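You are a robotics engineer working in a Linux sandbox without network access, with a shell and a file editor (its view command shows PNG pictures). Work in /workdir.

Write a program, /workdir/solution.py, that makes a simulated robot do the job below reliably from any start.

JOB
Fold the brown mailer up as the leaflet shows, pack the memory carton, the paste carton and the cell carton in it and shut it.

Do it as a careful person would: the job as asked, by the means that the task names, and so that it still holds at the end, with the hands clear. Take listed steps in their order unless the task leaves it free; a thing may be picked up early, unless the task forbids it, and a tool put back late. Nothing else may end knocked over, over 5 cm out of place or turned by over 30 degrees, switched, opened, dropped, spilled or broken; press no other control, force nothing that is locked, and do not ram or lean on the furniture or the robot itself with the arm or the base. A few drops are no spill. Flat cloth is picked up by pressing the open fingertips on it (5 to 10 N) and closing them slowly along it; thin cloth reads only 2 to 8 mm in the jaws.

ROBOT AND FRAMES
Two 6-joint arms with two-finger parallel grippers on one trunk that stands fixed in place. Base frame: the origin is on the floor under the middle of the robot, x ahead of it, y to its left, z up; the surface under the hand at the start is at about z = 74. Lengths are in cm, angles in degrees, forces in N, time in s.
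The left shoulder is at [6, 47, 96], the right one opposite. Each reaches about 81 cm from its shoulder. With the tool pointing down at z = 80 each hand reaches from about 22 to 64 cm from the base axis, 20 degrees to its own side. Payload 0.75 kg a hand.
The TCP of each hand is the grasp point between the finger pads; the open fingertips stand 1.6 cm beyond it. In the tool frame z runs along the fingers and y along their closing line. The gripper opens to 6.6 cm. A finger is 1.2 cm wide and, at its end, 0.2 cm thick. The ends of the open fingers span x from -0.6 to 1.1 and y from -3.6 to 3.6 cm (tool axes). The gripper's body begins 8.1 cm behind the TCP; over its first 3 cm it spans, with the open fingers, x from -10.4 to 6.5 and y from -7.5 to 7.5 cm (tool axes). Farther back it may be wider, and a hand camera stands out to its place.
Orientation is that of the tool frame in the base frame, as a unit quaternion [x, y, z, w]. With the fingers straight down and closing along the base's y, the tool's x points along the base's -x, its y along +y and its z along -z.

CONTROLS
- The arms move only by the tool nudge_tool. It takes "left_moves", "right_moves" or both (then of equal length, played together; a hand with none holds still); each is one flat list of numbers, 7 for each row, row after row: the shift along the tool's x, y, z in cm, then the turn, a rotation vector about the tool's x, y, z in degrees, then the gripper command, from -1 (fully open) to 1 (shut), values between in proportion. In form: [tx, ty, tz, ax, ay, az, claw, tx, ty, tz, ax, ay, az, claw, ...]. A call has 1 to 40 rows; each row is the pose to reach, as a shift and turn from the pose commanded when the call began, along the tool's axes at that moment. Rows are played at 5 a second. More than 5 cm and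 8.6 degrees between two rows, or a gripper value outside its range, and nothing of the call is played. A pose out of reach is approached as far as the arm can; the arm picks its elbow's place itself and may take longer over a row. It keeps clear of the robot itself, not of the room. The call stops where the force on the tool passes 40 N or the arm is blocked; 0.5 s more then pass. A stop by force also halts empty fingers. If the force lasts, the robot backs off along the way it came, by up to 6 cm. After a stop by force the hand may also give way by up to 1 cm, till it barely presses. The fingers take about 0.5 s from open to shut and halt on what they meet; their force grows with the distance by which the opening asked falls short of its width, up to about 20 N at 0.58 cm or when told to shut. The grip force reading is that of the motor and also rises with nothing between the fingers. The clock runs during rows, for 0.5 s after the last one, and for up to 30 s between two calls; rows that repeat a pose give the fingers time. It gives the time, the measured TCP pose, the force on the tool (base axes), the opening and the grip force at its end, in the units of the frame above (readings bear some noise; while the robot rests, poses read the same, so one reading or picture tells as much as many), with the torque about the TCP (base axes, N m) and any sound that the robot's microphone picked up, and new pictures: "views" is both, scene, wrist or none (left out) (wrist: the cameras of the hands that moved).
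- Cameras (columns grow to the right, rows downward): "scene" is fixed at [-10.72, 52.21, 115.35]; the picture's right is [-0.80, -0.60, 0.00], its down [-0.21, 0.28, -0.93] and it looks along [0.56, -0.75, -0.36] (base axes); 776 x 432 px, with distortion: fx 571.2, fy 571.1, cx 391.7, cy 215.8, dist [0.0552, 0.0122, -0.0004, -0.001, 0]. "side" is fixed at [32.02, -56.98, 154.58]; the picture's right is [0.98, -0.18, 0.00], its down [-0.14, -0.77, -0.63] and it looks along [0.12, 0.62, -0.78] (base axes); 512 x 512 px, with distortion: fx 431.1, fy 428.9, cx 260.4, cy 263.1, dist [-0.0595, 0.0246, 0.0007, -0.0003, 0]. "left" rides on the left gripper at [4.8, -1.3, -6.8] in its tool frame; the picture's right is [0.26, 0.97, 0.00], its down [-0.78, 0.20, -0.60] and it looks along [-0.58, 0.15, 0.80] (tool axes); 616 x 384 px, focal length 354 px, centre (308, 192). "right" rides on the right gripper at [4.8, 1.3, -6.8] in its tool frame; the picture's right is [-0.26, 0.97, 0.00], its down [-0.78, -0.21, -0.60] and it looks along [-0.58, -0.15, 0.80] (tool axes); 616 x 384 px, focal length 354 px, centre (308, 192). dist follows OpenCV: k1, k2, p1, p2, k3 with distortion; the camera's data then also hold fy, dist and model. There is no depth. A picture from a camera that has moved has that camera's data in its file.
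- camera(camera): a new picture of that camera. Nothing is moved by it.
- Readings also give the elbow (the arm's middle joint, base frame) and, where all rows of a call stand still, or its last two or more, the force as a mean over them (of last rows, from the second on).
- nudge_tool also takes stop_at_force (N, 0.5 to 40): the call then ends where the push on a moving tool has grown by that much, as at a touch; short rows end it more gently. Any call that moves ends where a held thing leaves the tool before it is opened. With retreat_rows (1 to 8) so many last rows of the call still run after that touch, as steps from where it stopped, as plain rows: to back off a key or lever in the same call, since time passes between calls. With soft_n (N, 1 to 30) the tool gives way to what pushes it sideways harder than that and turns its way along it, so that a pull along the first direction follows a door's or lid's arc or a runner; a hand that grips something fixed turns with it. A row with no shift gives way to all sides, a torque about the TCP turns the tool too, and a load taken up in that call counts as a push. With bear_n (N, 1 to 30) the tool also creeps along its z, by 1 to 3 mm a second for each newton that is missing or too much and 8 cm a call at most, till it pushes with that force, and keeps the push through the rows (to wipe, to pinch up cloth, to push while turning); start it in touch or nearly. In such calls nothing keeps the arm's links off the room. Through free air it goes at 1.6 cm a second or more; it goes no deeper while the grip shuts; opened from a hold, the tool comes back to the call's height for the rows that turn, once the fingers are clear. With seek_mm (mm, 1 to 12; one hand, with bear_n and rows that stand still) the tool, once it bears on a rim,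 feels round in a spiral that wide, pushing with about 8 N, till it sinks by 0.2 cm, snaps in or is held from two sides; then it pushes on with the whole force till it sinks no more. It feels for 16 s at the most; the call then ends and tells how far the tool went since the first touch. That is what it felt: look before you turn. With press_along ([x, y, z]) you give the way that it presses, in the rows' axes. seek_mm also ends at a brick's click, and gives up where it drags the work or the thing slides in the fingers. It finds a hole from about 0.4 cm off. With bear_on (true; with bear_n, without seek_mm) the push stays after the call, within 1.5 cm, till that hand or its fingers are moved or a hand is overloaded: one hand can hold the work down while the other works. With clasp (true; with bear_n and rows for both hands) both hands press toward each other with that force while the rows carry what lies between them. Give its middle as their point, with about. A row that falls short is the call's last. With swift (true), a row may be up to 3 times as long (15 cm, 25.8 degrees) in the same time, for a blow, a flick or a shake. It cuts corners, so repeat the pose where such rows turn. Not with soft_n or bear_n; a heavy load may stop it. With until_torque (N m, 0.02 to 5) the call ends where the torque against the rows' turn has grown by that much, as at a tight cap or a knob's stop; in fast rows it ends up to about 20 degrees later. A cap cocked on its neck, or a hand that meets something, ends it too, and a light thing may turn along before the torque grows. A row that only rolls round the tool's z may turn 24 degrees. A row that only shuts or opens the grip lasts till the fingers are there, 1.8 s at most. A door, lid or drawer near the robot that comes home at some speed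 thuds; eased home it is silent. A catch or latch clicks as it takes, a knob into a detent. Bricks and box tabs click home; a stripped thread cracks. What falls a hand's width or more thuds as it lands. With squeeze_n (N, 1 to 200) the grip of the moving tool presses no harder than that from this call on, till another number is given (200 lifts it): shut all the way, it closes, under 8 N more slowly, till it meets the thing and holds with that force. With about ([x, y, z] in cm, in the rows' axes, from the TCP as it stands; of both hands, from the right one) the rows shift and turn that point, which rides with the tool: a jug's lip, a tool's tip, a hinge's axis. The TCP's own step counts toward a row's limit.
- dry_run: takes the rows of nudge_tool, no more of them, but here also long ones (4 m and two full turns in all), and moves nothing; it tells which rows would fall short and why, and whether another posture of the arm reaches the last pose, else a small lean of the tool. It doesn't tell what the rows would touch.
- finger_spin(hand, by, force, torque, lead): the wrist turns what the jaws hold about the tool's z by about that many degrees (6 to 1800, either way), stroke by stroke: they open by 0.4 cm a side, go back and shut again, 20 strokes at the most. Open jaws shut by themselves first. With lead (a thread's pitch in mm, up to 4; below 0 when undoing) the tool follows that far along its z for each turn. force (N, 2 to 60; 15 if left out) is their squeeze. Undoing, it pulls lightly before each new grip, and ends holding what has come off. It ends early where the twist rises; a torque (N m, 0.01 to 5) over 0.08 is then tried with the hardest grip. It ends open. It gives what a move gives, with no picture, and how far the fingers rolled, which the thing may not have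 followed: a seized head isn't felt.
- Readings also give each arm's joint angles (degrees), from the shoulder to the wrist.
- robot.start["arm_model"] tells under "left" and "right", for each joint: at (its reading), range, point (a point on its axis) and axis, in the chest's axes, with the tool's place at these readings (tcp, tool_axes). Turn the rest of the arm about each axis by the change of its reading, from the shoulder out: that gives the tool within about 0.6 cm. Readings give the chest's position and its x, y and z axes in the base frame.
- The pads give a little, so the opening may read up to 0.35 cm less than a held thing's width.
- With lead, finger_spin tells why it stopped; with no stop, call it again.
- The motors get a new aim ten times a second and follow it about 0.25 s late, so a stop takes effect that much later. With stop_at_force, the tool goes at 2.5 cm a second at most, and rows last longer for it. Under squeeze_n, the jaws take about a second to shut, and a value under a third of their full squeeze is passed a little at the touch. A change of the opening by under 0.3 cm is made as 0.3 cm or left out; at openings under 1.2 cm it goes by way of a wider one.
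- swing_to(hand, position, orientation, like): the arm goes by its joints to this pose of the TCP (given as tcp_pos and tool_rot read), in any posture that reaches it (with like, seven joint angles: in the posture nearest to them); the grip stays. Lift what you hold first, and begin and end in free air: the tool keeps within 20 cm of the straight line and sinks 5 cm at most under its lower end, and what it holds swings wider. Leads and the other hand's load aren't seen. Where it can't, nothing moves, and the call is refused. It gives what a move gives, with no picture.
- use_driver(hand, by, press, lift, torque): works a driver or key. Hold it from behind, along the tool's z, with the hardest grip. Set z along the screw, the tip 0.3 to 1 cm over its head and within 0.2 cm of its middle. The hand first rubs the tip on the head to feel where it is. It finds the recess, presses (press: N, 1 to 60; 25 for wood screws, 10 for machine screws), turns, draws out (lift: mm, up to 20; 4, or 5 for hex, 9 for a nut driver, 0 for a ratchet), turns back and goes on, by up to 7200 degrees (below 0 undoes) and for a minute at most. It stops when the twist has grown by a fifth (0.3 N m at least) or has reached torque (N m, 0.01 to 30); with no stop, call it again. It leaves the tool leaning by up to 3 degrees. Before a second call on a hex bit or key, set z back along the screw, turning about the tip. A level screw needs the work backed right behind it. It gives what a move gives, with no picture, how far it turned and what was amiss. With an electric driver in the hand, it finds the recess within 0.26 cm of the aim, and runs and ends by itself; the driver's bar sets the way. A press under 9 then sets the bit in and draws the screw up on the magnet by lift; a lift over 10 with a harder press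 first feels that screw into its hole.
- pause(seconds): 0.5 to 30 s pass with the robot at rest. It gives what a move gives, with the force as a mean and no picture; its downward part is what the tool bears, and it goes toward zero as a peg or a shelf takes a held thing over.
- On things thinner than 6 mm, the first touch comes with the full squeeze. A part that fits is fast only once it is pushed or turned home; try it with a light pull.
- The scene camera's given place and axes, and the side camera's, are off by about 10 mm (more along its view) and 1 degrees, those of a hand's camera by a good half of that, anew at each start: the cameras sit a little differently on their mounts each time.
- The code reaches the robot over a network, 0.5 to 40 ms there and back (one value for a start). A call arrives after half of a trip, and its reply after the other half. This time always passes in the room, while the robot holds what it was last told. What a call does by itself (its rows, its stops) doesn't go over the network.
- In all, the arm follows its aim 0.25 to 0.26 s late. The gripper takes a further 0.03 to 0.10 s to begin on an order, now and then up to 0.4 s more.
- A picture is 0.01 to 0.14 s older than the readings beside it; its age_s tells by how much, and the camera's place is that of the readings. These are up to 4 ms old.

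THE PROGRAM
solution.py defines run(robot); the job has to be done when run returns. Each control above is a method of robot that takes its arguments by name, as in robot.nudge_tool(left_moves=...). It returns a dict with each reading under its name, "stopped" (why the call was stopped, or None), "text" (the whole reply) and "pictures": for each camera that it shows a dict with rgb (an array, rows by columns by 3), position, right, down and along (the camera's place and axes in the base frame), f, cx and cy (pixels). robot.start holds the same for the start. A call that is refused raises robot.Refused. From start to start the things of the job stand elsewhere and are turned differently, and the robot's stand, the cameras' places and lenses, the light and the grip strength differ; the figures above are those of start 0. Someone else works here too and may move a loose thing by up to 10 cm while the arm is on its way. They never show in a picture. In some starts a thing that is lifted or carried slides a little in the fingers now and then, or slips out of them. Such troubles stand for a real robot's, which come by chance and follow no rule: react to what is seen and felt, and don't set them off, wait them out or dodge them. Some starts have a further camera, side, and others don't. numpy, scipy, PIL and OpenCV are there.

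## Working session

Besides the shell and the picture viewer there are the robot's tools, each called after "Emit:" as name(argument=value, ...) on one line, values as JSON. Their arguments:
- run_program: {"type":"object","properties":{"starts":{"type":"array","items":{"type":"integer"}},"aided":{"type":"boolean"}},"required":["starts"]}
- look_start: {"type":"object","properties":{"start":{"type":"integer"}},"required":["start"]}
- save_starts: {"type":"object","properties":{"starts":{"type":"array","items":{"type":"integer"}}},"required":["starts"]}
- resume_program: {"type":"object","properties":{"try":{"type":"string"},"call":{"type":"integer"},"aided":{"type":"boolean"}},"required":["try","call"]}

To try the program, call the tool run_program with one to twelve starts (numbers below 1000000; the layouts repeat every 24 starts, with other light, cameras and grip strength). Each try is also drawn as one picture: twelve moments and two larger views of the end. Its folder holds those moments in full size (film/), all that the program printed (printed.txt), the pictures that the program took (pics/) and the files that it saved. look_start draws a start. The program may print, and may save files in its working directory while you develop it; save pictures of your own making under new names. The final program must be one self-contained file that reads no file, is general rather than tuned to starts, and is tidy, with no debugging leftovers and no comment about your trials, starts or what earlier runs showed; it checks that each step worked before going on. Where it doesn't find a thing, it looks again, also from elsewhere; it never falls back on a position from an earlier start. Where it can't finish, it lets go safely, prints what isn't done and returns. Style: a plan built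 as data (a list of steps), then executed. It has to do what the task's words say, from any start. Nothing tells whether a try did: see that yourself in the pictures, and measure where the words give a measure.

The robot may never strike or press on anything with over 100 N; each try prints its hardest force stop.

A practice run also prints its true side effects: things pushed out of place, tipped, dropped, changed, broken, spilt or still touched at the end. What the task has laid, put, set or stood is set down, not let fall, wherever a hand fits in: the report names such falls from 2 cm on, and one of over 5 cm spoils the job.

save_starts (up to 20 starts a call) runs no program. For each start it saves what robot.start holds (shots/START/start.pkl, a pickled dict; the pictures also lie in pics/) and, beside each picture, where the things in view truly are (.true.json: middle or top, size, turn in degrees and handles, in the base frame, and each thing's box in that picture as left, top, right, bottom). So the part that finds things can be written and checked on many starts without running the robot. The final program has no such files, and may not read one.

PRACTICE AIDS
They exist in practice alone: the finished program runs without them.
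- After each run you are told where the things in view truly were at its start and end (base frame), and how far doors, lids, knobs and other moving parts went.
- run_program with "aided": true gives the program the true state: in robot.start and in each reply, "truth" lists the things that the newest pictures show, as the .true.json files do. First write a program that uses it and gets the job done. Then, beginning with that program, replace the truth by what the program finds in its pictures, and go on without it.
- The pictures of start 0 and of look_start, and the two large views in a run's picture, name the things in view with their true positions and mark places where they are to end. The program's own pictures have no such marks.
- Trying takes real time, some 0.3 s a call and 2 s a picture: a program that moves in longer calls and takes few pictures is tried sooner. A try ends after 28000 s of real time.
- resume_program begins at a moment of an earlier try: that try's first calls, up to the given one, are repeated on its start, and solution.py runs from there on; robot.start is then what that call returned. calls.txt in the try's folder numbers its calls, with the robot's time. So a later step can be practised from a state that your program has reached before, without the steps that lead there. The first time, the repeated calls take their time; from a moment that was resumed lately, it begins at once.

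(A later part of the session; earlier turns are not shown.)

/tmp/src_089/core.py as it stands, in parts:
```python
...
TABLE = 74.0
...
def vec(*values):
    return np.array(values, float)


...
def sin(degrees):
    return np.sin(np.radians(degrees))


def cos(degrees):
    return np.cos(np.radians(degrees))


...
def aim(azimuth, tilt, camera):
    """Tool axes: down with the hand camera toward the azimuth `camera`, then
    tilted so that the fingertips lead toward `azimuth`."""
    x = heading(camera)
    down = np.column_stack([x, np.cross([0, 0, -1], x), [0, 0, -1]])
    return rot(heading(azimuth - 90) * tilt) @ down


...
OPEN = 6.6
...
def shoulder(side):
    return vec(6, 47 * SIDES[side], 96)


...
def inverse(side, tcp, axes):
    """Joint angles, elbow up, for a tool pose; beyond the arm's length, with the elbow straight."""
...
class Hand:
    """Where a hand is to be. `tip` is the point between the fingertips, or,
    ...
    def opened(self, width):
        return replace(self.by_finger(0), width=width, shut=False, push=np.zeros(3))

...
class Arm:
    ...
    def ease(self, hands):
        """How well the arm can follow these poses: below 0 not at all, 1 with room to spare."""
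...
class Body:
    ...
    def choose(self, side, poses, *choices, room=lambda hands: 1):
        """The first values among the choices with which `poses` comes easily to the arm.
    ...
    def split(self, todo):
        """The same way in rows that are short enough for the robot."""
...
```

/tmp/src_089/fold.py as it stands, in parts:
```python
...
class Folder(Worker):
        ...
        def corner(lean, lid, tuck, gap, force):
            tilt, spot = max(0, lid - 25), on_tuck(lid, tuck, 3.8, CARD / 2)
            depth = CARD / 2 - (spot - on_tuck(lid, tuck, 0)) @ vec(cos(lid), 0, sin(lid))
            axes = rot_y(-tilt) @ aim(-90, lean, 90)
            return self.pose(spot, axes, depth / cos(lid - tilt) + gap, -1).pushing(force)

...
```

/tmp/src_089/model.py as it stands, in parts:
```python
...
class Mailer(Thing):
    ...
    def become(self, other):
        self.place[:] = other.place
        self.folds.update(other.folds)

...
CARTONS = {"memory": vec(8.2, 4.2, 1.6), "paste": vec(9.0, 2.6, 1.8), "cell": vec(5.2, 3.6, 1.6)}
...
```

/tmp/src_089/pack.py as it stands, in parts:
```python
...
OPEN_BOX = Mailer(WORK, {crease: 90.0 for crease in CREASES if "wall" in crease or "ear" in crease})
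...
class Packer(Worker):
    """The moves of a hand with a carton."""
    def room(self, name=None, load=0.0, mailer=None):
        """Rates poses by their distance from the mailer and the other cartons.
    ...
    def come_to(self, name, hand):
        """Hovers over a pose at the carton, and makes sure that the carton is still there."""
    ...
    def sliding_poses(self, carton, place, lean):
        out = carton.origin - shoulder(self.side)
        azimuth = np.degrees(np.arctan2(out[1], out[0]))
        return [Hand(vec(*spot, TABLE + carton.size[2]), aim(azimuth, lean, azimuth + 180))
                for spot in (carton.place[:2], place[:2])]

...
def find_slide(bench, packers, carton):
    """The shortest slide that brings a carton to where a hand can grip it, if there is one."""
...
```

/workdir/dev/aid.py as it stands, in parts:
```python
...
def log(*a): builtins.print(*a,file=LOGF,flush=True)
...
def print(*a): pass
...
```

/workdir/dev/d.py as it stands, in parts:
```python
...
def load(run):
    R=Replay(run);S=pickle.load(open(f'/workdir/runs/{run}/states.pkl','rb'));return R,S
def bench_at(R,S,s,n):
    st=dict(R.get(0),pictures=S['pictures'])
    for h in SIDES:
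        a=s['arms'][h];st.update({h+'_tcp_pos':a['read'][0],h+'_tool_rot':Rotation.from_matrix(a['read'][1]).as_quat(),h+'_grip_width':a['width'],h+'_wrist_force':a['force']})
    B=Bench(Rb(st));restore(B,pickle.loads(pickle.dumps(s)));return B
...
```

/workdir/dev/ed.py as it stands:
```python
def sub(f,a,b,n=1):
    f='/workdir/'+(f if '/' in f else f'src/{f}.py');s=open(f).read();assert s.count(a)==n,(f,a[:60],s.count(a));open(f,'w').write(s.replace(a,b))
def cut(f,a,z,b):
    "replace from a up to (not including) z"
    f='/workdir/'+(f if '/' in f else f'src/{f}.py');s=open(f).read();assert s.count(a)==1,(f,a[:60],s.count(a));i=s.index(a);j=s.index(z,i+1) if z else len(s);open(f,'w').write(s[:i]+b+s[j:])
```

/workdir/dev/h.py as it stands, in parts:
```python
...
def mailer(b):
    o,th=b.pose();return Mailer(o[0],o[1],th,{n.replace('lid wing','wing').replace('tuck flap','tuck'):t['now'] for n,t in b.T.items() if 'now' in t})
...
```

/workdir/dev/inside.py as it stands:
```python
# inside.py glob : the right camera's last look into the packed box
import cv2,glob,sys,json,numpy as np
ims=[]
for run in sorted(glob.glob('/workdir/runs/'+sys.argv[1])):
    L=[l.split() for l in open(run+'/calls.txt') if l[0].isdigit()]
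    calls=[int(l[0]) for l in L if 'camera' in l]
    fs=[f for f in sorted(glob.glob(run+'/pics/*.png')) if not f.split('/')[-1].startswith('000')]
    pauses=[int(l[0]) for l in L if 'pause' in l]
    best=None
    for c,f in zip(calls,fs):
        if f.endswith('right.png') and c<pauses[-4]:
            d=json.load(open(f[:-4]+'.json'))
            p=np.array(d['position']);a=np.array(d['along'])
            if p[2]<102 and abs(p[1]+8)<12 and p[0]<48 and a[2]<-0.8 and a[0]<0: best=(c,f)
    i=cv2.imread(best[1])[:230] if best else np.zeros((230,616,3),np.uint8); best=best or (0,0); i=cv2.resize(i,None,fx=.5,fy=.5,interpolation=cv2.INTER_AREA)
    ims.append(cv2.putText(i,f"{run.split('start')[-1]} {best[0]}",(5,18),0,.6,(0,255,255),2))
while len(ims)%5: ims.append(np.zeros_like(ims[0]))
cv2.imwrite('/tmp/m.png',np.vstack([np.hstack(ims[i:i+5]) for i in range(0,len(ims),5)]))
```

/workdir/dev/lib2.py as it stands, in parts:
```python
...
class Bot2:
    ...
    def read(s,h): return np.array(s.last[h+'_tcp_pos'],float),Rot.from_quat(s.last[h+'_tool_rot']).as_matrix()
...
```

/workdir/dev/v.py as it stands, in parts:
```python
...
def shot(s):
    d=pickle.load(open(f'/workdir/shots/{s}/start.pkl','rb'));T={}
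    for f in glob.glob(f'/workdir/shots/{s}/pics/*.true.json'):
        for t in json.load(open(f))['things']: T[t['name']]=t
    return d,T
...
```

```bash
cd /workdir
python3 dev/inside.py '089*'; cp /tmp/m.png /tmp/in.png; cat src/pack.py
```

```text
# ---------------------------------------------------------------- moving the cartons

# Where each carton lies in the box, clear of the lid's tuck and wings: x, y, and by how much the hand
# leans off what is beside it. The box is filled from right to left; the longest is put against the back wall.
SLOTS = {"memory": (0.4, -4.05, -12), "paste": (0.7, 0.3, -12), "cell": (0.6, 4.35, 12)}
LEANS = (15, 8, 0, -10, 25, -20, 35, -30, 45, -40)
PACKING_LEANS = (15, 12, 18)
CARRY_HEIGHT, RIM_HEIGHT = 3.2, 9.0
OPEN_BOX = Mailer(WORK, {crease: 90.0 for crease in CREASES if "wall" in crease or "ear" in crease})

# Ways past the standing lid: places in the mailer's frame, each with a least height.
DETOURS = [[(-3, 0, 11)], [(-6, 0, 16)]] + [
    [(x, y * sign, 0) for x, y in spots] for sign in SIDES.values()
    for spots in ([(5, 25)], [(-9, 18)], [(-3, 19)], [(7, 27), (-7, 24)], [(-7, 24), (7, 27)])]


def grip(carton, lean, flip, spare=0.0):
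    """Jaws across the carton's width, leaning along its length; open by `spare`, or shut."""
    height = max(0.35, 0.2 + 0.6 * abs(sin(lean)))
    tip = carton.point((0.95 - height) * cos(flip) * sin(lean) / cos(lean), 0, height)
    return Hand(tip, carton.axes @ aim(flip, lean, flip), min(carton.size[1] + spare, OPEN), shut=not spare)


class Packer(Worker):
    """The moves of a hand with a carton."""

    def room(self, name=None, load=0.0, mailer=None):
        """Rates poses by their distance from the mailer and the other cartons.
        The gripper may come low only over the free table."""
        mailer = mailer or self.bench.mailer
        things = [mailer] + [carton for carton in self.bench.cartons.values() if carton.name != name]
        points = np.vstack([thing.gather("rim")[::2] for thing in things] + [mailer.gather("spread")])
        points = points[points[:, 2] > TABLE + 0.6]

        def rate(hands):
            corners = np.vstack([hand.tcp + HAND_CORNERS @ hand.axes.T for hand in hands])
            if look_up(self.bench.clutter, corners[corners[:, 2] < TABLE + 5]).any():
                return -1.0
            return clearance(hands, points, load) - 0.2

        return rate

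    def can_grip(self, carton, lean, flip, room, margin=0.15):
        hand = grip(carton, lean, flip, 2.2)
        poses = [hand, hand.raised(RIM_HEIGHT)]
        farther = hand.moved(2.5 * margin * unit(hand.tip - shoulder(self.side)))
        return self.arm.ease(poses) > margin and self.arm.ease([farther, hand.backed(3)]) > 0 and room(poses) > margin

    def grips(self, carton, room, leans=LEANS, margin=0.15):
        ways = (way for way in product(leans, (0, 180)) if (self.side, carton.name, *way) not in self.bench.barred)
        return (way for way in ways if self.can_grip(carton, *way, room, margin))

    def travel(self, goal, room, heights=(0, 6, 14), dwell=0):
        """Swings to a pose, round or over the mailer where that is in the way."""
        start = self.arm.goal

        def stations(height, detour, part):
            first = start.raised(height)
            last = goal.raised(max(first.tip[2] - goal.tip[2], 0) if height else 0)
            level, mailer = max(first.tip[2], last.tip[2]) - TABLE, self.bench.mailer
            axes = mailer.axes @ aim(0, 15, 0) if part is None else first.toward(last, part).axes
            between = [replace(goal, tip=mailer.point(x, y, max(z, level)), axes=axes) for x, y, z in detour]
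            return [first, *between, last, goal] if height else [*between, goal]

        def poses(*way):
            stops = [start, *stations(*way)]
            if self.arm.ease(stops[1:-1]) < 0:
                return stops
            return [hand for a, b in zip(stops, stops[1:]) for hand in self.arm.flight(a, b)]

        *stops, last = stations(*self.choose(poses, heights, [[], *DETOURS], (0.5, None, 0, 1), room=room))
        for stop in stops:
            self.swing(stop)
        self.swing(last, dwell)

    def come_to(self, name, hand):
        """Hovers over a pose at the carton, and makes sure that the carton is still there."""
        carton = self.bench.cartons[name]
        before, room = carton.place.copy(), self.room(name)

        def hover(ahead, height):
            return [hand.moved(hand.axes[:, 0] * (ahead, ahead, 0)).backed(3).raised(height)]

        self.bench.step_aside(OTHER[self.side])
        self.travel(*hover(*self.choose(hover, (2.5, 0), (4, 2), room=room)), room, dwell=3)
        self.bench.look_at_carton(name, self.side)
        if not near(carton.place, before - (0, 0, 180 * round((before[2] - carton.place[2]) / 180), 0, 0, 0), 2):
            raise Failed(f"the {name} carton has been moved")

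    def feel_grip(self, carton):
        if abs(self.arm.width - carton.size[1] + 0.1) > 0.5:
            raise Failed(f"the {carton.name} carton isn't between the fingers")

    def pick(self, carton, lean, flip, height):
        self.move(grip(carton, lean, flip, 2.2).raised(2.5), dwell=1)
        self.move(grip(carton, lean, flip, 2.2), step=0.8, dwell=1)
        self.move(grip(carton, lean, flip), dwell=4)
        self.feel_grip(carton)
        self.body.carrying = True
        self.move(grip(carton, lean, flip).raised(height), step=1.5, dwell=1)
        self.feel_grip(carton)

    def put_down(self, hand, spare):
        """Sets the carton down and eases the grip before it opens, lest the fingers fly apart."""
        self.move(hand.raised(0.8), step=1.5)
        self.move(hand.pushing(3), step=0.4, dwell=2, squeeze=6)
        self.body.carrying = False
        self.move(hand.opened(hand.width), dwell=1)
        self.move(hand.opened(min(hand.width + spare, OPEN)).raised(0.3), dwell=3, squeeze=200)

    @contextmanager
    def carrying(self, name, lean, flip, height):
        """Picks a carton up, and puts it back if it can't be brought to its place.
        A grip with which there was no way is not tried again."""
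        carton = self.bench.cartons[name]
        try:
            self.come_to(name, grip(carton, lean, flip, 2.2))
            origin = carton.at(*carton.place)
            self.pick(carton, lean, flip, height)
            yield
            self.bench.barred.clear()
        except Failed as trouble:
            if isinstance(trouble, Unreachable):
                self.bench.barred.add((self.side, name, lean, flip))
            if self.body.carrying:
                carton.place[:], home = origin.place, grip(origin, lean, flip)
                self.bench.lost.add(name)
                self.body.wait(0.5)
                self.feel_grip(carton)
                self.move(replace(self.arm.goal, shut=True).raised(max(TABLE + height - self.arm.goal.tip[2], 0)))
                self.travel(home.raised(height), self.room(name))
                self.put_down(home, 2.2)
                self.bench.lost.remove(name)
            raise
        finally:
            self.body.carrying = False

    def leave(self, name):
        """Rises from a carton that has been let go, and sees how it lies."""
        hand = self.arm.goal
        self.move(hand.backed(3), hand.backed(4).raised(4.5), step=1.5, dwell=2)
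        self.bench.look_at_carton(name, self.side)
        self.retire(name)

    def retire(self, name):
        self.travel(stand_by_pose(self.side), self.room(name))
        self.bench.stand_by(OTHER[self.side])

    def escape(self):
        """Goes to stand by from wherever a trouble has left the hand."""
        try:
            self.travel(stand_by_pose(self.side), self.room())
        except Unreachable:
            self.bench.stand_by(self.side)

    def seek(self, name):
        """Looks for a carton in the box and, if it isn't there, all over the table."""
        bench, views = self.bench, []
        if bench.locked:
            bench.step_aside(OTHER[self.side])
            for y in (3, -3):
                self.travel(self.pose((-2, y, 11), aim(0, 15, 0), OPEN), self.room(name), dwell=3)
                views.append(bench.view(self.side))
            self.retire(name)
        in_box = views and bench.find_carton(name, views, bench.mailer.place, 9)
        if not (in_box or bench.find_carton(name, bench.survey())):
            raise bench.missing(f"the {name} carton")
        bench.lost.remove(name)

    def carry(self, name, way, place):
        carton = self.bench.cartons[name]
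        hand = grip(carton.at(*place), *way)
        with self.carrying(name, *way, CARRY_HEIGHT):
            self.travel(hand.raised(CARRY_HEIGHT), self.room(name, carton.size[0]), heights=(0, 5))
            self.feel_grip(carton)
            carton.place[:] = *place, 0, 0, 0
            self.put_down(hand, 2.2)
        self.leave(name)

    def sliding_poses(self, carton, place, lean):
        out = carton.origin - shoulder(self.side)
        azimuth = np.degrees(np.arctan2(out[1], out[0]))
        return [Hand(vec(*spot, TABLE + carton.size[2]), aim(azimuth, lean, azimuth + 180))
                for spot in (carton.place[:2], place[:2])]

    def slide(self, name, lean, place):
        """Draws a carton over the table with the shut fingers pressing on its top."""
        carton = self.bench.cartons[name]
        self.come_to(name, self.sliding_poses(carton, place, lean)[0].opened(OPEN))
        start, end = self.sliding_poses(carton, place, lean)
        self.touch(start, 6)
        push = 2.5 * unit(end.tip - start.tip) - (0, 0, 6)
        self.move(replace(start, push=push), replace(end, push=push), step=1, dwell=1)
        self.move(end.pushing(6), end.raised(1.5))
        carton.place[:3] = place
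        self.move(end.raised(2.5).opened(OPEN))
        self.leave(name)

    def pack(self, name, way):
        """Brings a carton over the box, sees how the two lie to each other, and lowers it into its slot."""
        bench, carton = self.bench, self.bench.cartons[name]
        home, y, roll = SLOTS[name]

        def lying(x, height=0.0):
            return carton.at(*bench.mailer.point(x, y, 0)[:2], bench.mailer.place[2],
                             CARD + height + carton.size[1] / 2 * abs(sin(roll)), 0, roll)

        with self.carrying(name, *way, RIM_HEIGHT):
            self.travel(grip(lying(-2, RIM_HEIGHT), way[0], 0), self.room(name, carton.size[0]), heights=(0,), dwell=3)
            self.feel_grip(carton)
            carton.place[:] = lying(-2, RIM_HEIGHT).place
            bench.look_at_load(name, self.side)
            bench.inspect([camera for camera in bench.mounts if camera != OTHER[self.side]])
            slid = self.arm.now().tip - grip(carton, way[0], 0).tip

            def hand(x, height=0.0):
                return grip(lying(x, height), way[0], 0).moved(slid)

            self.move(hand(0.1, RIM_HEIGHT), step=1, dwell=2)
            self.move(hand(0.1, 2), hand(home, 1), step=1)
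            self.feel_grip(carton)
            carton.place[:] = *lying(home).place[:3], CARD, 0, 0
            self.put_down(hand(home), 0.6)
        bench.laid.add(name)
        loose = self.arm.goal
        self.move(loose.backed(3), loose.backed(9), loose.backed(10).opened(OPEN), step=1.5, dwell=2)
        bench.inspect([camera for camera in bench.mounts if camera != OTHER[self.side]])
        bench.look_at_carton(name, self.side)
        self.retire(name)


def open_table(bench, name, margin):
    """The cells at least `margin` from the other cartons, and clear of the mailer and the table's edges."""
    others = covered(*(carton.gather("corners") for carton in bench.cartons.values() if carton.name != name))
    return ~grown(~bench.tables, 0.5) & ~grown(others, margin) & ~grown(footprint(bench.mailer), 1.5)


def find_carry(bench, packers, carton, area, suits):
    """The handiest move that brings a carton to a place in the area that suits, if there is one."""
    room, options = packers[0].room(carton.name), []
    places = free_places(carton, area & open_table(bench, carton.name, 2.5), carton.place[2] + np.arange(-180, 180, 20))
    cost = np.linalg.norm((places - carton.place[:3]) * (1, 1, 0.04), axis=1) + 20 * ~look_up(bench.table, places)
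    for packer in packers:
        for lean, flip in list(packer.grips(carton, room))[:4]:
            wrists = laid_out(-(WRIST_TO_TCP + 1.6) * sin(lean) * heading(flip)[None], places)[:, 0]
            within = np.linalg.norm(wrists - shoulder(packer.side)[:2], axis=1) < 58
            options += [(cost[k] + 0.3 * abs(lean - 15), packer, (lean, flip), places[k])
                        for k in np.flatnonzero(within)]
    for _, packer, way, place in sorted(options, key=lambda option: option[0]):
        moved = carton.at(*place)
        if packer.can_grip(moved, *way, room, 0.3) and suits(moved):
            return partial(packer.carry, carton.name, way, place)
    return None


def find_slide(bench, packers, carton):
    """The shortest slide that brings a carton to where a hand can grip it, if there is one."""
    room, lane = packers[0].room(carton.name), open_table(bench, carton.name, 1) | grown(footprint(carton), 1)
    places, rim = free_places(carton, lane, carton.place[2:3]), carton.at(0, 0, 0).gather("rim")[::4]
    places = places[look_up(lane, laid_out(rim, np.linspace(carton.place[:3], places, 12))).all((0, 2))]
    places = places[np.argsort(np.hypot(*(places - carton.place[:3])[:, :2].T))][:150]
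    for leans, place, packer in product((LEANS[:4], LEANS), places, packers):
        if any(packer.grips(carton.at(*place), room, leans, 0.7)):
            with suppress(Unreachable):
                lean, = packer.choose(partial(packer.sliding_poses, carton, place), (30, 40, 50, 57), room=room)
                return partial(packer.slide, carton.name, lean, place)
    return None


def find_move(bench, packers, name, area, suits=lambda carton: True):
    """A move that brings a carton to a place in the area that suits, or else nearer to a hand that can."""
    carton, room = bench.cartons[name], packers[0].room(name)
    idle = [packer for packer in packers if not any(packer.grips(carton, room))]
    if len(idle) == len(packers):
        return find_slide(bench, packers, carton)
    move = find_carry(bench, packers, carton, area, suits)
    if move or not idle:
        return move
    return find_carry(bench, packers, carton, bench.table & within_reach(idle[0].side, 68),
                      lambda moved: any(idle[0].grips(moved, room, LEANS[:5], 0.6)))


def make_way(bench):
    """Takes the next place for packing to which the box can be drawn without touching a carton."""
    cartons = covered(*(carton.gather("corners") for carton in bench.cartons.values()))
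    cartons &= ~grown(footprint(bench.mailer), 1)
    while bench.spare_places:
        way = bench.mailer.place[:3], bench.spare_places.pop(0)
        if not (covered(np.vstack([place + CUBE * (WALL_X, SIDE_Y + 0.5, 0) for place in way])) & cartons).any():
            bench.packing_place = way[1]
            bench.barred.clear()
            return
    raise Failed("there is no way to fetch a carton")
```

View /tmp/in.png

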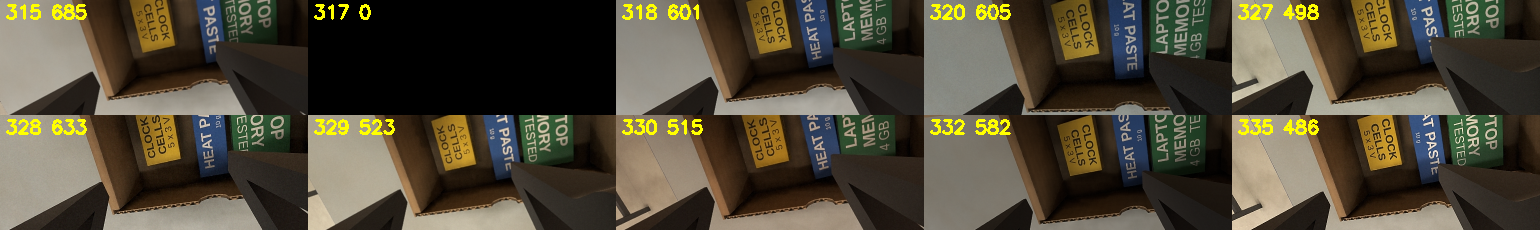

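View /workdir/runs/089_start317/film.png

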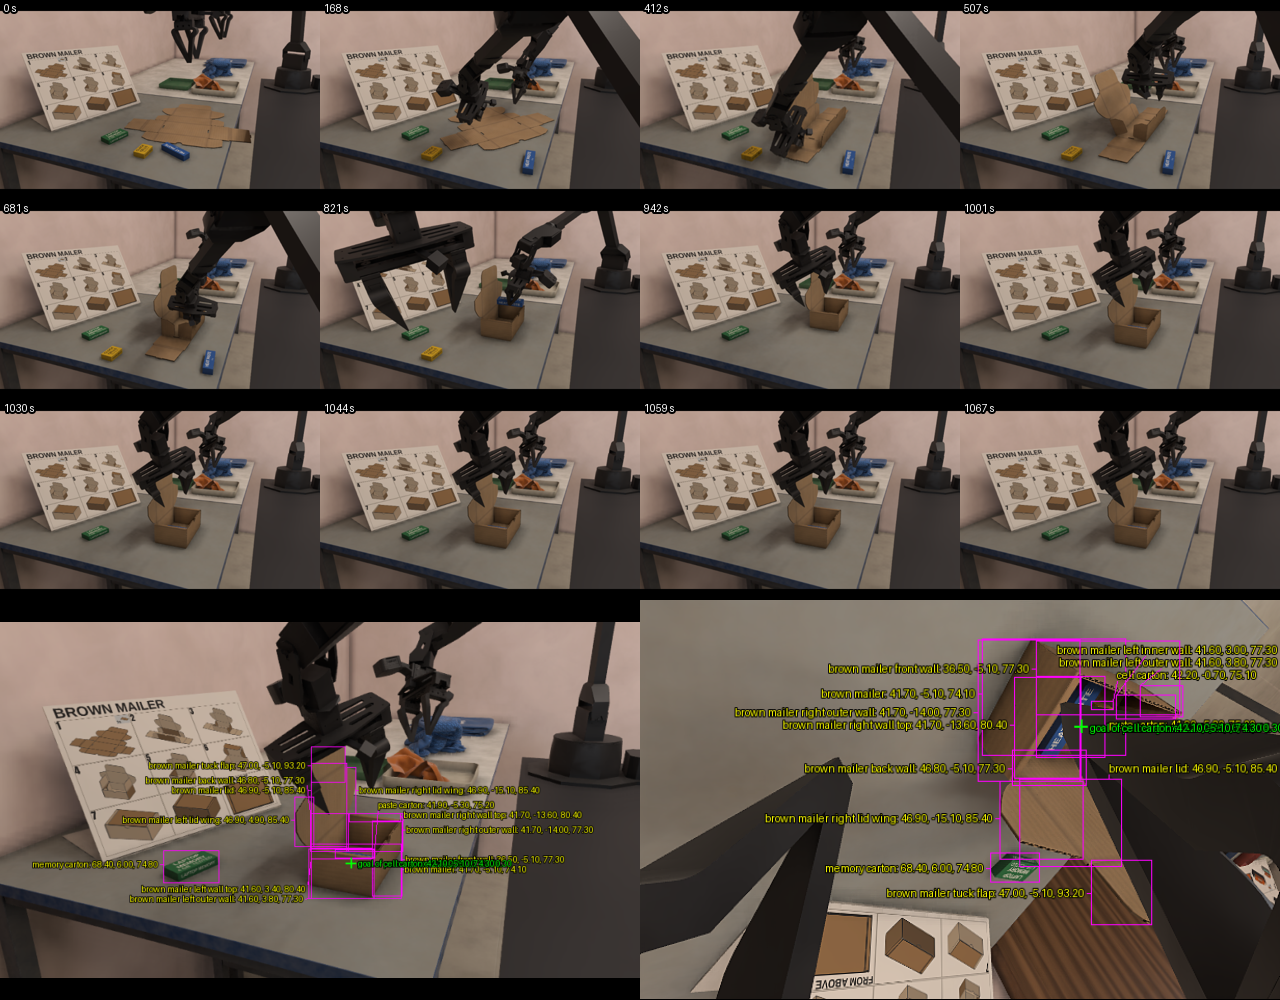

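```bash
cd /workdir; awk '{print $1,$2,$4}' runs/089_start317/calls.txt | sed -n 1,110p | awk '{printf "%s:%s:%s ",$1,$2,substr($3,1,3)}'; echo; ls runs/*_start{5,29,53,77,101,125,149,173,197,221,245}/states.pkl 2>/dev/null | tail -5; python3 - <<'E'
import glob,cv2,numpy as np
run='/workdir/runs/089_start317'
calls=[int(l.split()[0]) for l in open(run+'/calls.txt') if 'camera' in l]
fs=[f for f in sorted(glob.glob(run+'/pics/*.png')) if not f.split('/')[-1].startswith('000')]
ims=[cv2.putText(cv2.imread(f)[190:400,180:620].copy(),str(c),(5,18),0,.6,(0,255,255),2) for c,f in zip(calls,fs) if 'scene' in f][:9]
cv2.imwrite('/tmp/m.png',np.vstack([np.hstack(ims[i:i+3]) for i in (0,3,6)]))
print([(c,f.split('_')[-1][:-4]) for c,f in zip(calls,fs) if 20<c<100])
E
```

```text
1:0.8:swi 2:1.5:swi 3:3.7:nud 4:3.7:cam 5:3.7:cam 6:3.7:cam 7:3.8:cam 8:5.7:nud 9:5.7:cam 10:5.8:cam 11:8.5:nud 12:8.5:cam 13:8.5:cam 14:10.9:nud 15:10.9:cam 16:10.9:cam 17:14.1:nud 18:14.1:cam 19:14.1:cam 20:17.7:nud 21:17.7:cam 22:17.8:cam 23:22.2:nud 24:22.2:cam 25:22.2:cam 26:53.4:nud 27:55.7:nud 28:55.7:cam 29:57.0:nud 30:58.8:nud 31:61.9:nud 32:63.0:nud 33:64.3:nud 34:66.4:nud 35:66.4:cam 36:66.5:cam 37:66.5:cam 38:66.6:cam 39:71.2:nud 40:73.0:nud 41:78.9:nud 42:81.2:nud 43:81.2:cam 44:82.5:nud 45:84.0:nud 46:85.7:nud 47:87.1:nud 48:90.0:nud 49:90.9:nud 50:92.2:nud 51:93.7:nud 52:95.0:nud 53:97.1:nud 54:97.1:cam 55:99.8:nud 56:101.6:nud 57:109.4:nud 58:114.4:nud 59:114.4:cam 60:115.7:nud 61:117.2:nud 62:118.9:nud 63:120.2:nud 64:121.3:nud 65:122.3:nud 66:124.1:nud 67:125.5:nud 68:126.8:nud 69:128.9:nud 70:129.0:cam 71:133.2:nud 72:134.9:nud 73:137.2:nud 74:137.2:cam 75:137.3:cam 76:137.3:cam 77:138.9:nud 78:140.6:nud 79:142.2:nud 80:144.3:nud 81:145.0:swi 82:146.7:nud 83:148.9:nud 84:149.6:swi 85:151.3:nud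 86:151.3:cam 87:151.4:cam 88:151.4:cam 89:151.4:cam 90:154.5:nud 91:154.5:cam 92:154.5:cam 93:154.5:cam 94:156.0:nud 95:157.8:nud 96:160.7:nud 97:162.2:nud 98:164.6:nud 99:164.6:cam 100:164.6:cam 101:164.7:cam 102:164.7:cam 103:167.9:nud 104:167.9:cam 105:167.9:cam 106:167.9:cam 107:169.6:nud 108:171.3:nud 109:174.2:nud 110:175.8:nud 
runs/067_start101/states.pkl
runs/071_start149/states.pkl
runs/072_start149/states.pkl
runs/075_start197/states.pkl
runs/078_start245/states.pkl
[(21, 'left'), (22, 'right'), (24, 'left'), (25, 'right'), (28, 'left'), (35, 'left'), (36, 'scene'), (37, 'right'), (38, 'side'), (43, 'left'), (54, 'left'), (59, 'left'), (70, 'left'), (74, 'left'), (75, 'right'), (76, 'scene'), (86, 'scene'), (87, 'right'), (88, 'left'), (89, 'side'), (91, 'left'), (92, 'right'), (93, 'scene'), (99, 'scene')]
```

View /tmp/m.png

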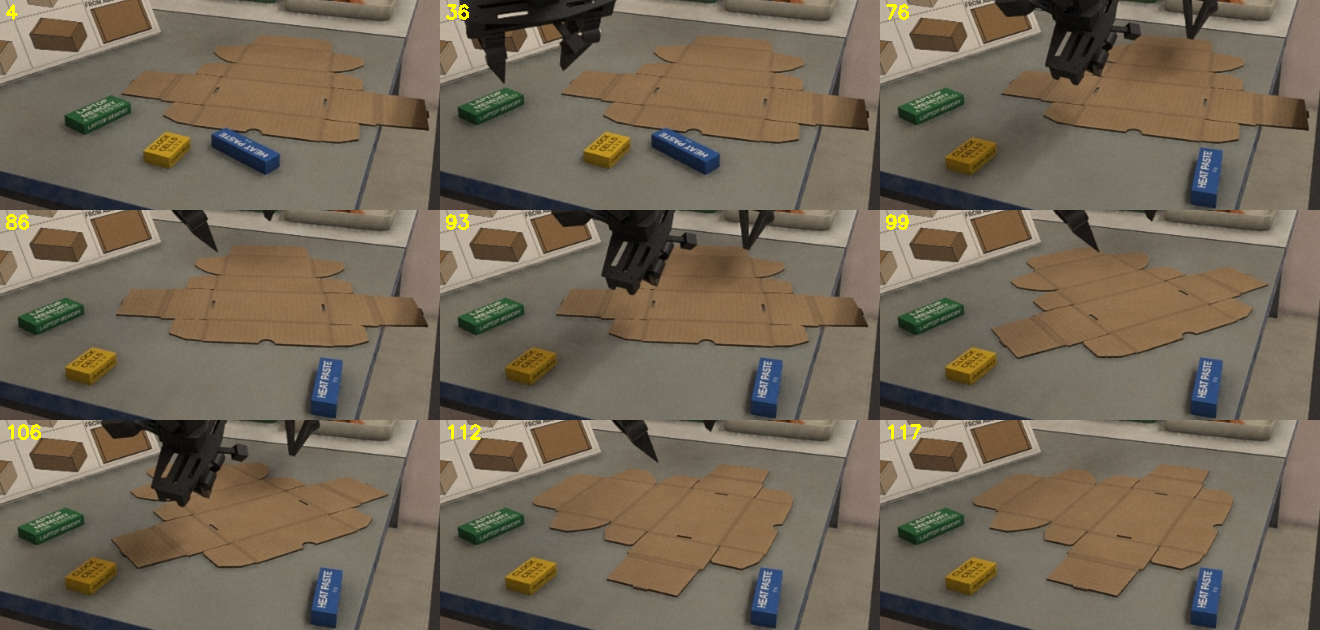

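```bash
cd /workdir; python3 dev/pc.py '089_start317' 2 1 28 35 36 38; ls runs/089_start317/film; cat > /tmp/t.py <<'E'
exec(open('/workdir/dev/d.py').read().split("if __name__")[0])
R,S=load('078_start245');n=sorted(S['states'])[1];B=bench_at(R,S,S['states'][n],n)
print(B.mailer.place,{k:c.place for k,c in B.cartons.items()})
print(open('/workdir/runs/078_start245/log.txt').read()[:1500])
P=[Packer(B,s) for s in ('right','left')]
c=B.cartons['memory']
m=find_slide(B,P,c);print(m and (m.func.__self__.side,m.args))
c.place[:3]=68.4,6,-106
for n in ('paste','cell'): B.cartons[n].place[:2]=41,-10
B.mailer.become(OPEN_BOX)
m=find_slide(B,P,c);print(m and (m.func.__self__.side,m.args))
for p in P:
  for lean in (30,40,50,57,62,66,70):
    h=p.sliding_poses(c,vec(58,10,0),lean);print(p.side,lean,round(p.arm.ease(h[:1]),2),round(p.room('memory')(h),2),inverse(p.side,h[0].tcp,h[0].axes).round())
E
OMP_NUM_THREADS=1 python3 /tmp/t.py
```

```text
00_0s.png
01_168s.png
02_412s.png
03_507s.png
04_681s.png
05_821s.png
06_942s.png
07_1001s.png
08_1030s.png
09_1044s.png
10_1059s.png
11_1067s.png
[ 39.99  -9.25 276.7    0.     0.     0.  ] {'memory': array([59.92,  5.66, 72.23,  0.  ,  0.  ,  0.  ]), 'paste': array([ 37.92,   7.57, 336.34,   0.  ,   0.  ,   0.  ]), 'cell': array([46.74, 10.76, 86.12,  0.  ,  0.  ,  0.  ])}
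#0 find the things
  #25 memory 0.99 [59.9,5.7,72.2,0.0,0.0,0.0] e[-0.8,-0.1,0.0,-0.8] tilt0
  #25 memory/side 0.55 [58.8,6.0,72.7,0.0,0.0,0.0] e[-1.9,0.2,1.3,-0.3] tilt0
  #25 paste 0.99 [37.9,7.6,336.3,0.0,0.0,0.0] e[-0.7,-0.0,0.0,-0.7] tilt0
  #25 paste/side 0.65 [37.8,7.6,161.8,0.0,0.0,0.0] e[-0.8,-0.0,0.4,4.8] tilt0
  #25 cell 0.98 [46.7,10.8,86.1,0.0,0.0,0.0] e[-0.8,-0.1,0.0,0.1] tilt0
  #25 cell/side 0.53 [46.6,10.7,244.9,0.0,0.0,0.0] e[-0.9,-0.2,1.0,-21.1] tilt0
#25 move the cartons out of the way
  #28 memory 0.96 [59.8,5.8,72.2,0.0,0.0,0.0] e[-0.9,-0.0,0.0,-0.8] tilt0
  #35 memory 0.33 [54.5,13.5,72.2,0.0,0.0,0.0] e[-0.7,-0.4,0.0,-0.8] tilt0
  #38 memory 0.96 [54.4,13.5,72.6,0.0,0.0,0.0] e[-0.8,-0.4,0.0,-0.4] tilt0
  #38 memory/side 0.44 [54.2,14.3,55.2,0.0,0.0,0.0] e[-1.0,0.4,1.3,-17.8] tilt0
#40 move the cartons out of the way
  #43 cell 0.92 [46.6,10.9,85.4,0.0,0.0,0.0] e[-0.9,-0.0,0.0,-0.6] tilt0
  #50 cell 0.33 [45.5,10.5,86.1,0.0,0.0,0.0] e[-0.4,0.4,0.0,1.1] tilt0
  #53 cell 0.96 [44.9,9.4,85.1,0.0,0.0,0.0] e[-1.0,-0.7,0.0,0.1] tilt0
  #53 cell/side 0.55 [44.9,10.1,64.7,0.0,0.0,0.0] e[-1.0,-0.0,1.0,-20.3] tilt0
#55 move the cartons out of the way
  #58 memory 0.97 [54.6,13.7,72.2,0.0,0.0,0.0] e[-0.6,-0.2,0.0,-0.8] tilt0
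  #69 memory 0.96 [56.0,15.1,92.4,0.0,0.0,0.0] e[-0.6,-0.2,0.0,-0.6] tilt0
#71 move the cartons out of the way
  #75 paste 0.97 [38.0,7.5,336.5,0.0,0.0,0.0] e[-0.6,-0.1,0.0,-0.5] tilt0
  #87 paste 0.95 [27.5,9.1,276.6,0.0,0.0,0.0] e[-0.6,-0.1,0
('left', ('memory', 30, array([54.5 , 13.5 , 72.23])))
None
right 30 -9.0 1.81 [40. 80. 11.  0. 59. -0.]
right 40 -9.0 -0.2 [40. 82. 11.  0. 47. -0.]
right 50 -9.0 -0.2 [40. 84. 11.  0. 35. -0.]
right 57 -9.0 -0.2 [40. 86. 11.  0. 26. -0.]
right 62 -9.0 -0.2 [40. 88. 11.  0. 19. -0.]
right 66 -9.0 -0.2 [40. 89. 11.  0. 14. -0.]
right 70 -9.0 -0.2 [40. 90. 11.  0.  8. -0.]
left 30 -9.0 4.16 [33. 80. 11.  0. 59. -0.]
left 40 -9.0 4.16 [33. 82. 11.  0. 47. -0.]
left 50 -0.57 4.17 [33. 71. 40.  0. 19. -0.]
left 57 -0.18 4.34 [33. 69. 49.  0.  6.  0.]
left 62 -0.37 4.54 [  33.   68.   53.  180.    3. -180.]
left 66 -0.45 4.8 [  33.   69.   55.  180.   10. -180.]
left 70 -0.94 5.15 [  33.   70.   56.  180.   16. -180.]
```

View /tmp/m.png

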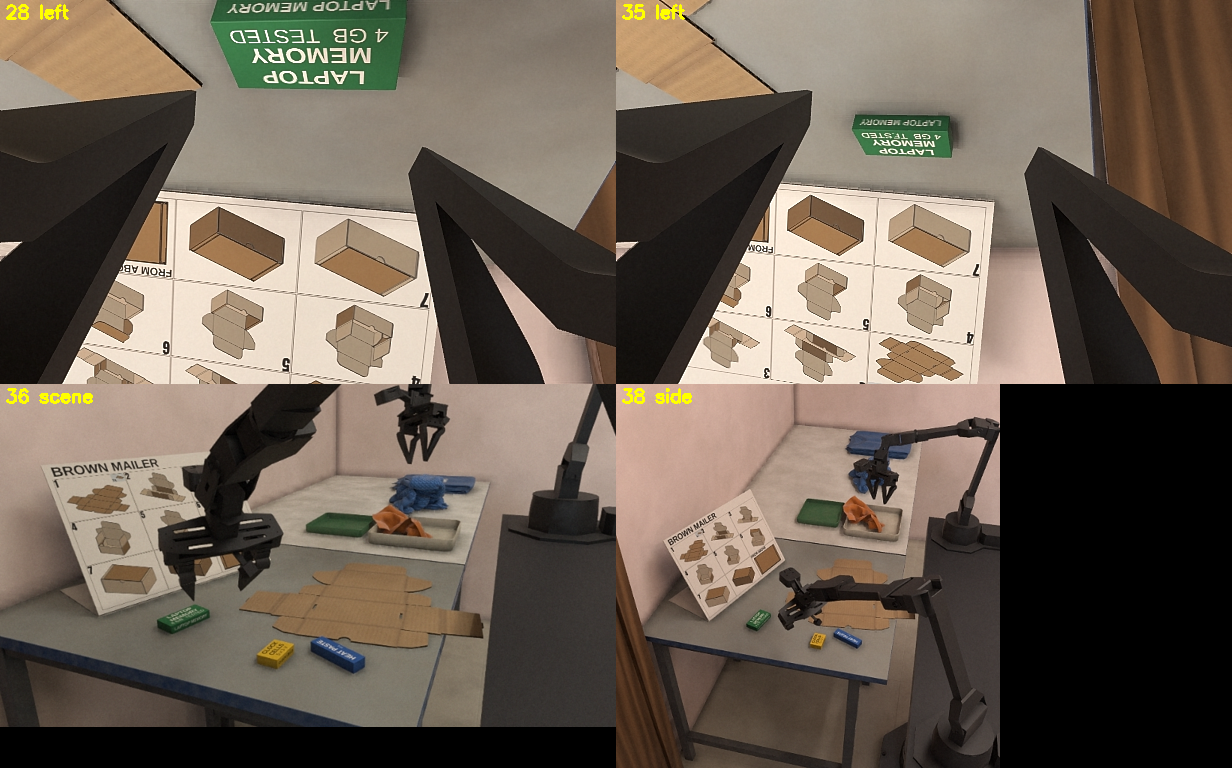

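```bash
cd /workdir; cat > /tmp/t.py <<'E'
exec(open('/workdir/dev/d.py').read().split("if __name__")[0])
d,T=shot(0);m=d['arm_model']['left']
print({k:(v if k!='joints' else [(j['at'],j['range']) for j in v]) for k,v in m.items()} if isinstance(m,dict) else m)
print(inverse('left',vec(*d['left_tcp_pos']),Rotation.from_quat(d['left_tool_rot']).as_matrix()),d['left_joint angles'],CARTONS)
for r in range(70,81):
    o=[]
    for lean in (45,50,54,57,60,63,66,70):
        h=Hand(shoulder('left')+(r*cos(-33),r*sin(-33),-20.5),aim(-33,lean,147));q=inverse('left',h.tcp,h.axes)
        o.append(f"{q[1]:.0f}/{q[2]:.0f}/{q[4]*np.sign(cos(q[3])):.0f}")
    print(r,*o)
E
OMP_NUM_THREADS=1 python3 /tmp/t.py
```

```text
{'at': [51.02, 11.78, 0.0, 74.57, -0.04, 94.66, 50.82], 'range': [[-175.0, 175.0], [-104.0, 70.0], [0.0, 0.0], [2.0, 178.0], [-175.0, 175.0], [-105.0, 126.0], [-175.0, 175.0]], 'point': [[6.0, 47.0, -4.81], [6.0, 47.0, 0.0], [6.0, 47.0, 0.0], [13.52, 37.71, 28.15], [26.08, 22.19, 29.42], [32.35, 14.43, 30.06], [32.24, 14.58, 19.59]], 'axis': [[0.0, 0.0, -1.0], [0.7773, 0.6291, 0.0], [0.0, 0.0, 0.0], [0.7773, 0.6291, 0.0], [-0.6278, 0.7758, -0.0636], [0.7773, 0.6291, 0.0006], [0.0107, -0.0142, 0.9998]], 'slides': [False, False, False, False, False, False, False], 'tcp': [32.15, 14.72, 10.09], 'tool_axes': [[-0.9999, 0.0026, 0.0099], [0.0027, 0.9999, 0.0141], [-0.0099, 0.0142, -0.9999]]}
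[51.01 11.75 74.63 -0.06 94.61 50.89] [51.0, 11.8, 0.0, 74.6, 0.0, 94.7, 50.8] {'memory': array([8.2, 4.2, 1.6]), 'paste': array([9. , 2.6, 1.8]), 'cell': array([5.2, 3.6, 1.6])}
70 60/60/15 59/65/6 59/68/-1 59/70/-6 59/72/-11 60/73/-16 60/74/-21 62/75/-27
71 62/55/18 61/61/8 61/64/1 61/66/-4 61/68/-9 61/69/-14 62/70/-18 63/71/-25
72 65/50/20 63/56/11 63/60/4 63/62/-2 63/64/-7 63/65/-12 64/67/-16 65/68/-22
73 68/44/24 66/51/14 65/55/6 65/57/1 65/60/-4 65/61/-9 66/62/-14 67/64/-20
74 71/36/28 69/45/17 67/50/9 67/52/4 67/55/-2 67/57/-7 68/58/-11 68/59/-18
75 77/25/33 72/37/21 70/43/12 70/47/7 69/49/1 69/51/-4 70/53/-9 71/54/-15
76 83/11/40 77/27/26 74/36/16 73/40/10 72/43/5 72/46/-1 72/48/-6 73/49/-12
77 83/11/40 85/11/34 80/24/22 77/31/15 76/35/9 75/39/3 75/41/-2 76/43/-9
78 83/11/40 85/11/34 86/11/29 87/11/25 82/24/15 80/29/8 79/33/2 79/35/-5
79 83/11/41 85/11/34 86/11/29 87/11/25 88/11/21 89/11/17 87/17/10 85/24/1
80 83/11/41 85/11/34 86/11/29 87/11/25 88/11/21 88/11/17 89/11/13 91/11/8
```

```bash
cd /workdir
python3 - <<'E'
exec(open('dev/ed.py').read())
sub('pack','''    def sliding_poses(self, carton, place, lean):
        out = carton.origin - shoulder(self.side)
        azimuth = np.degrees(np.arctan2(out[1], out[0]))
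        return [Hand(vec(*spot, TABLE + carton.size[2]), aim(azimuth, lean, azimuth + 180))
                for spot in (carton.place[:2], place[:2])]

    def slide(self, name, lean, place):
        """Draws a carton over the table with the shut fingers pressing on its top."""
        carton = self.bench.cartons[name]
        self.come_to(name, self.sliding_poses(carton, place, lean)[0].opened(OPEN))
        start, end = self.sliding_poses(carton, place, lean)
''','''    def sliding_poses(self, carton, place, lean, part):
        """Shut fingers on the carton's top, `part` of the way from its middle to its nearest corner."""
        out = carton.origin - shoulder(self.side)
        azimuth = np.degrees(np.arctan2(out[1], out[0]))
        nearer = part * carton.axes @ (np.sign(out @ carton.axes) * (1.3 - carton.size / 2).clip(max=0))
        return [Hand(vec(*spot + nearer[:2], TABLE + carton.size[2]), aim(azimuth, lean, azimuth + 180))
                for spot in (carton.place[:2], place[:2])]

    def slide(self, name, way, place):
        """Draws a carton over the table with the shut fingers pressing on its top."""
        carton = self.bench.cartons[name]
        self.come_to(name, self.sliding_poses(carton, place, *way)[0].opened(OPEN))
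        start, end = self.sliding_poses(carton, place, *way)
''')
sub('pack','''    places = places[np.argsort(np.hypot(*(places - carton.place[:3])[:, :2].T))][:150]
''','''    places = places[np.argsort(np.hypot(*(places - carton.place[:3])[:, :2].T))][:400]
''')
sub('pack','''                lean, = packer.choose(partial(packer.sliding_poses, carton, place), (30, 40, 50, 57), room=room)
                return partial(packer.slide, carton.name, lean, place)
''','''                poses = partial(packer.sliding_poses, carton, place)
                way = packer.choose(poses, (30, 40, 46, 50, 53, 56), (0, 0.5, 1), room=room)
                return partial(packer.slide, carton.name, way, place)
''')
E
cat > /tmp/t.py <<'E'
exec(open('/workdir/dev/d.py').read().split("if __name__")[0])
R,S=load('078_start245');n=sorted(S['states'])[1];B=bench_at(R,S,S['states'][n],n)
P=[Packer(B,s) for s in ('right','left')]
c=B.cartons['memory']
def f(tag):
    t=time.time();m=find_slide(B,P,c);print(tag,c.place[:3],round(np.hypot(*(c.origin-shoulder('left'))[:2]),1),m and (m.func.__self__.side,m.args[1:]),round(time.time()-t,1))
f('start')
c.place[:3]=67.6,6,-106;f('moved')
for n in ('paste','cell'): B.cartons[n].place[:2]=41,-10
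B.mailer.become(OPEN_BOX)
for p in ((67.6,6,-106),(69,5,-106),(70,4,-106),(70,4,-30),(66,0,80),(64,-2,60),(66,-2,0),(70,12,70),(62,4,60)):
    c.place[:3]=p;f('box')
E
OMP_NUM_THREADS=1 python3 /tmp/t.py;  awk '{print $1,$2,$4}' runs/089_start329/calls.txt | sed -n 25,110p | awk '{printf "%s:%s:%s ",$1,$2,substr($3,1,3)}'
```

```text
start [59.92  5.66 72.23] 67.9 ('left', ([30, 0], array([54.5 , 13.5 , 72.23]))) 1.6
moved [  67.6    6.  -106. ] 74.0 None 2.5
box [  67.6    6.  -106. ] 74.0 None 7.5
box [  69.    5. -106.] 75.7 None 7.5
box [  70.    4. -106.] 77.1 None 7.4
box [ 70.   4. -30.] 77.1 None 8.2
box [66.  0. 80.] 76.2 ('right', ([50, 1], array([ 60.5, -21. ,  80. ]))) 1.9
box [64. -2. 60.] 75.9 ('right', ([50, 0], array([ 60.5, -18. ,  60. ]))) 1.3
box [66. -2.  0.] 77.5 ('right', ([50, 0.5], array([ 63.5, -22.5,   0. ]))) 2.0
box [70. 12. 70.] 72.9 ('left', ([46, 0.5], array([53., 12., 70.]))) 0.8
box [62.  4. 60.] 70.6 ('left', ([46, 1], array([53., 15., 60.]))) 1.1
25:22.0:cam 26:53.1:nud 27:63.0:nud 28:63.0:cam 29:64.3:nud 30:65.9:nud 31:67.8:nud 32:70.2:nud 33:78.0:nud 34:79.2:nud 35:79.2:cam 36:79.2:cam 37:79.3:cam 38:79.3:cam 39:82.2:nud 40:91.8:nud 41:92.9:nud 42:92.9:cam 43:93.1:cam 44:93.1:cam 45:93.2:cam 46:98.2:nud 47:103.6:nud 48:104.8:nud 49:104.8:cam 50:104.9:cam 51:104.9:cam 52:104.9:cam 53:107.6:nud 54:110.0:nud 55:110.0:cam 56:111.2:nud 57:112.8:nud 58:114.5:nud 59:115.8:nud 60:121.2:nud 61:122.1:nud 62:123.4:nud 63:124.9:nud 64:126.2:nud 65:128.3:nud 66:128.3:cam 67:132.6:nud 68:134.4:nud 69:136.3:nud 70:141.5:nud 71:141.6:cam 72:142.8:nud 73:144.4:nud 74:146.1:nud 75:147.4:nud 76:155.9:nud 77:156.8:nud 78:158.2:nud 79:159.0:nud 80:161.2:nud 81:161.9:swi 82:166.7:nud 83:167.4:swi 84:168.6:nud 85:168.6:cam 86:168.6:cam 87:168.7:cam 88:168.7:cam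 89:172.1:nud 90:180.7:nud 91:180.7:cam 92:182.0:nud 93:183.5:nud 94:185.3:nud 95:186.6:nud 96:189.9:nud 97:190.8:nud 98:192.1:nud 99:193.6:nud 100:194.9:nud 101:197.1:nud 102:197.1:cam 103:202.4:nud 104:205.1:nud 105:207.5:nud 106:207.6:cam 107:207.6:cam 108:207.6:cam 109:209.2:nud 110:210.9:nud 
```

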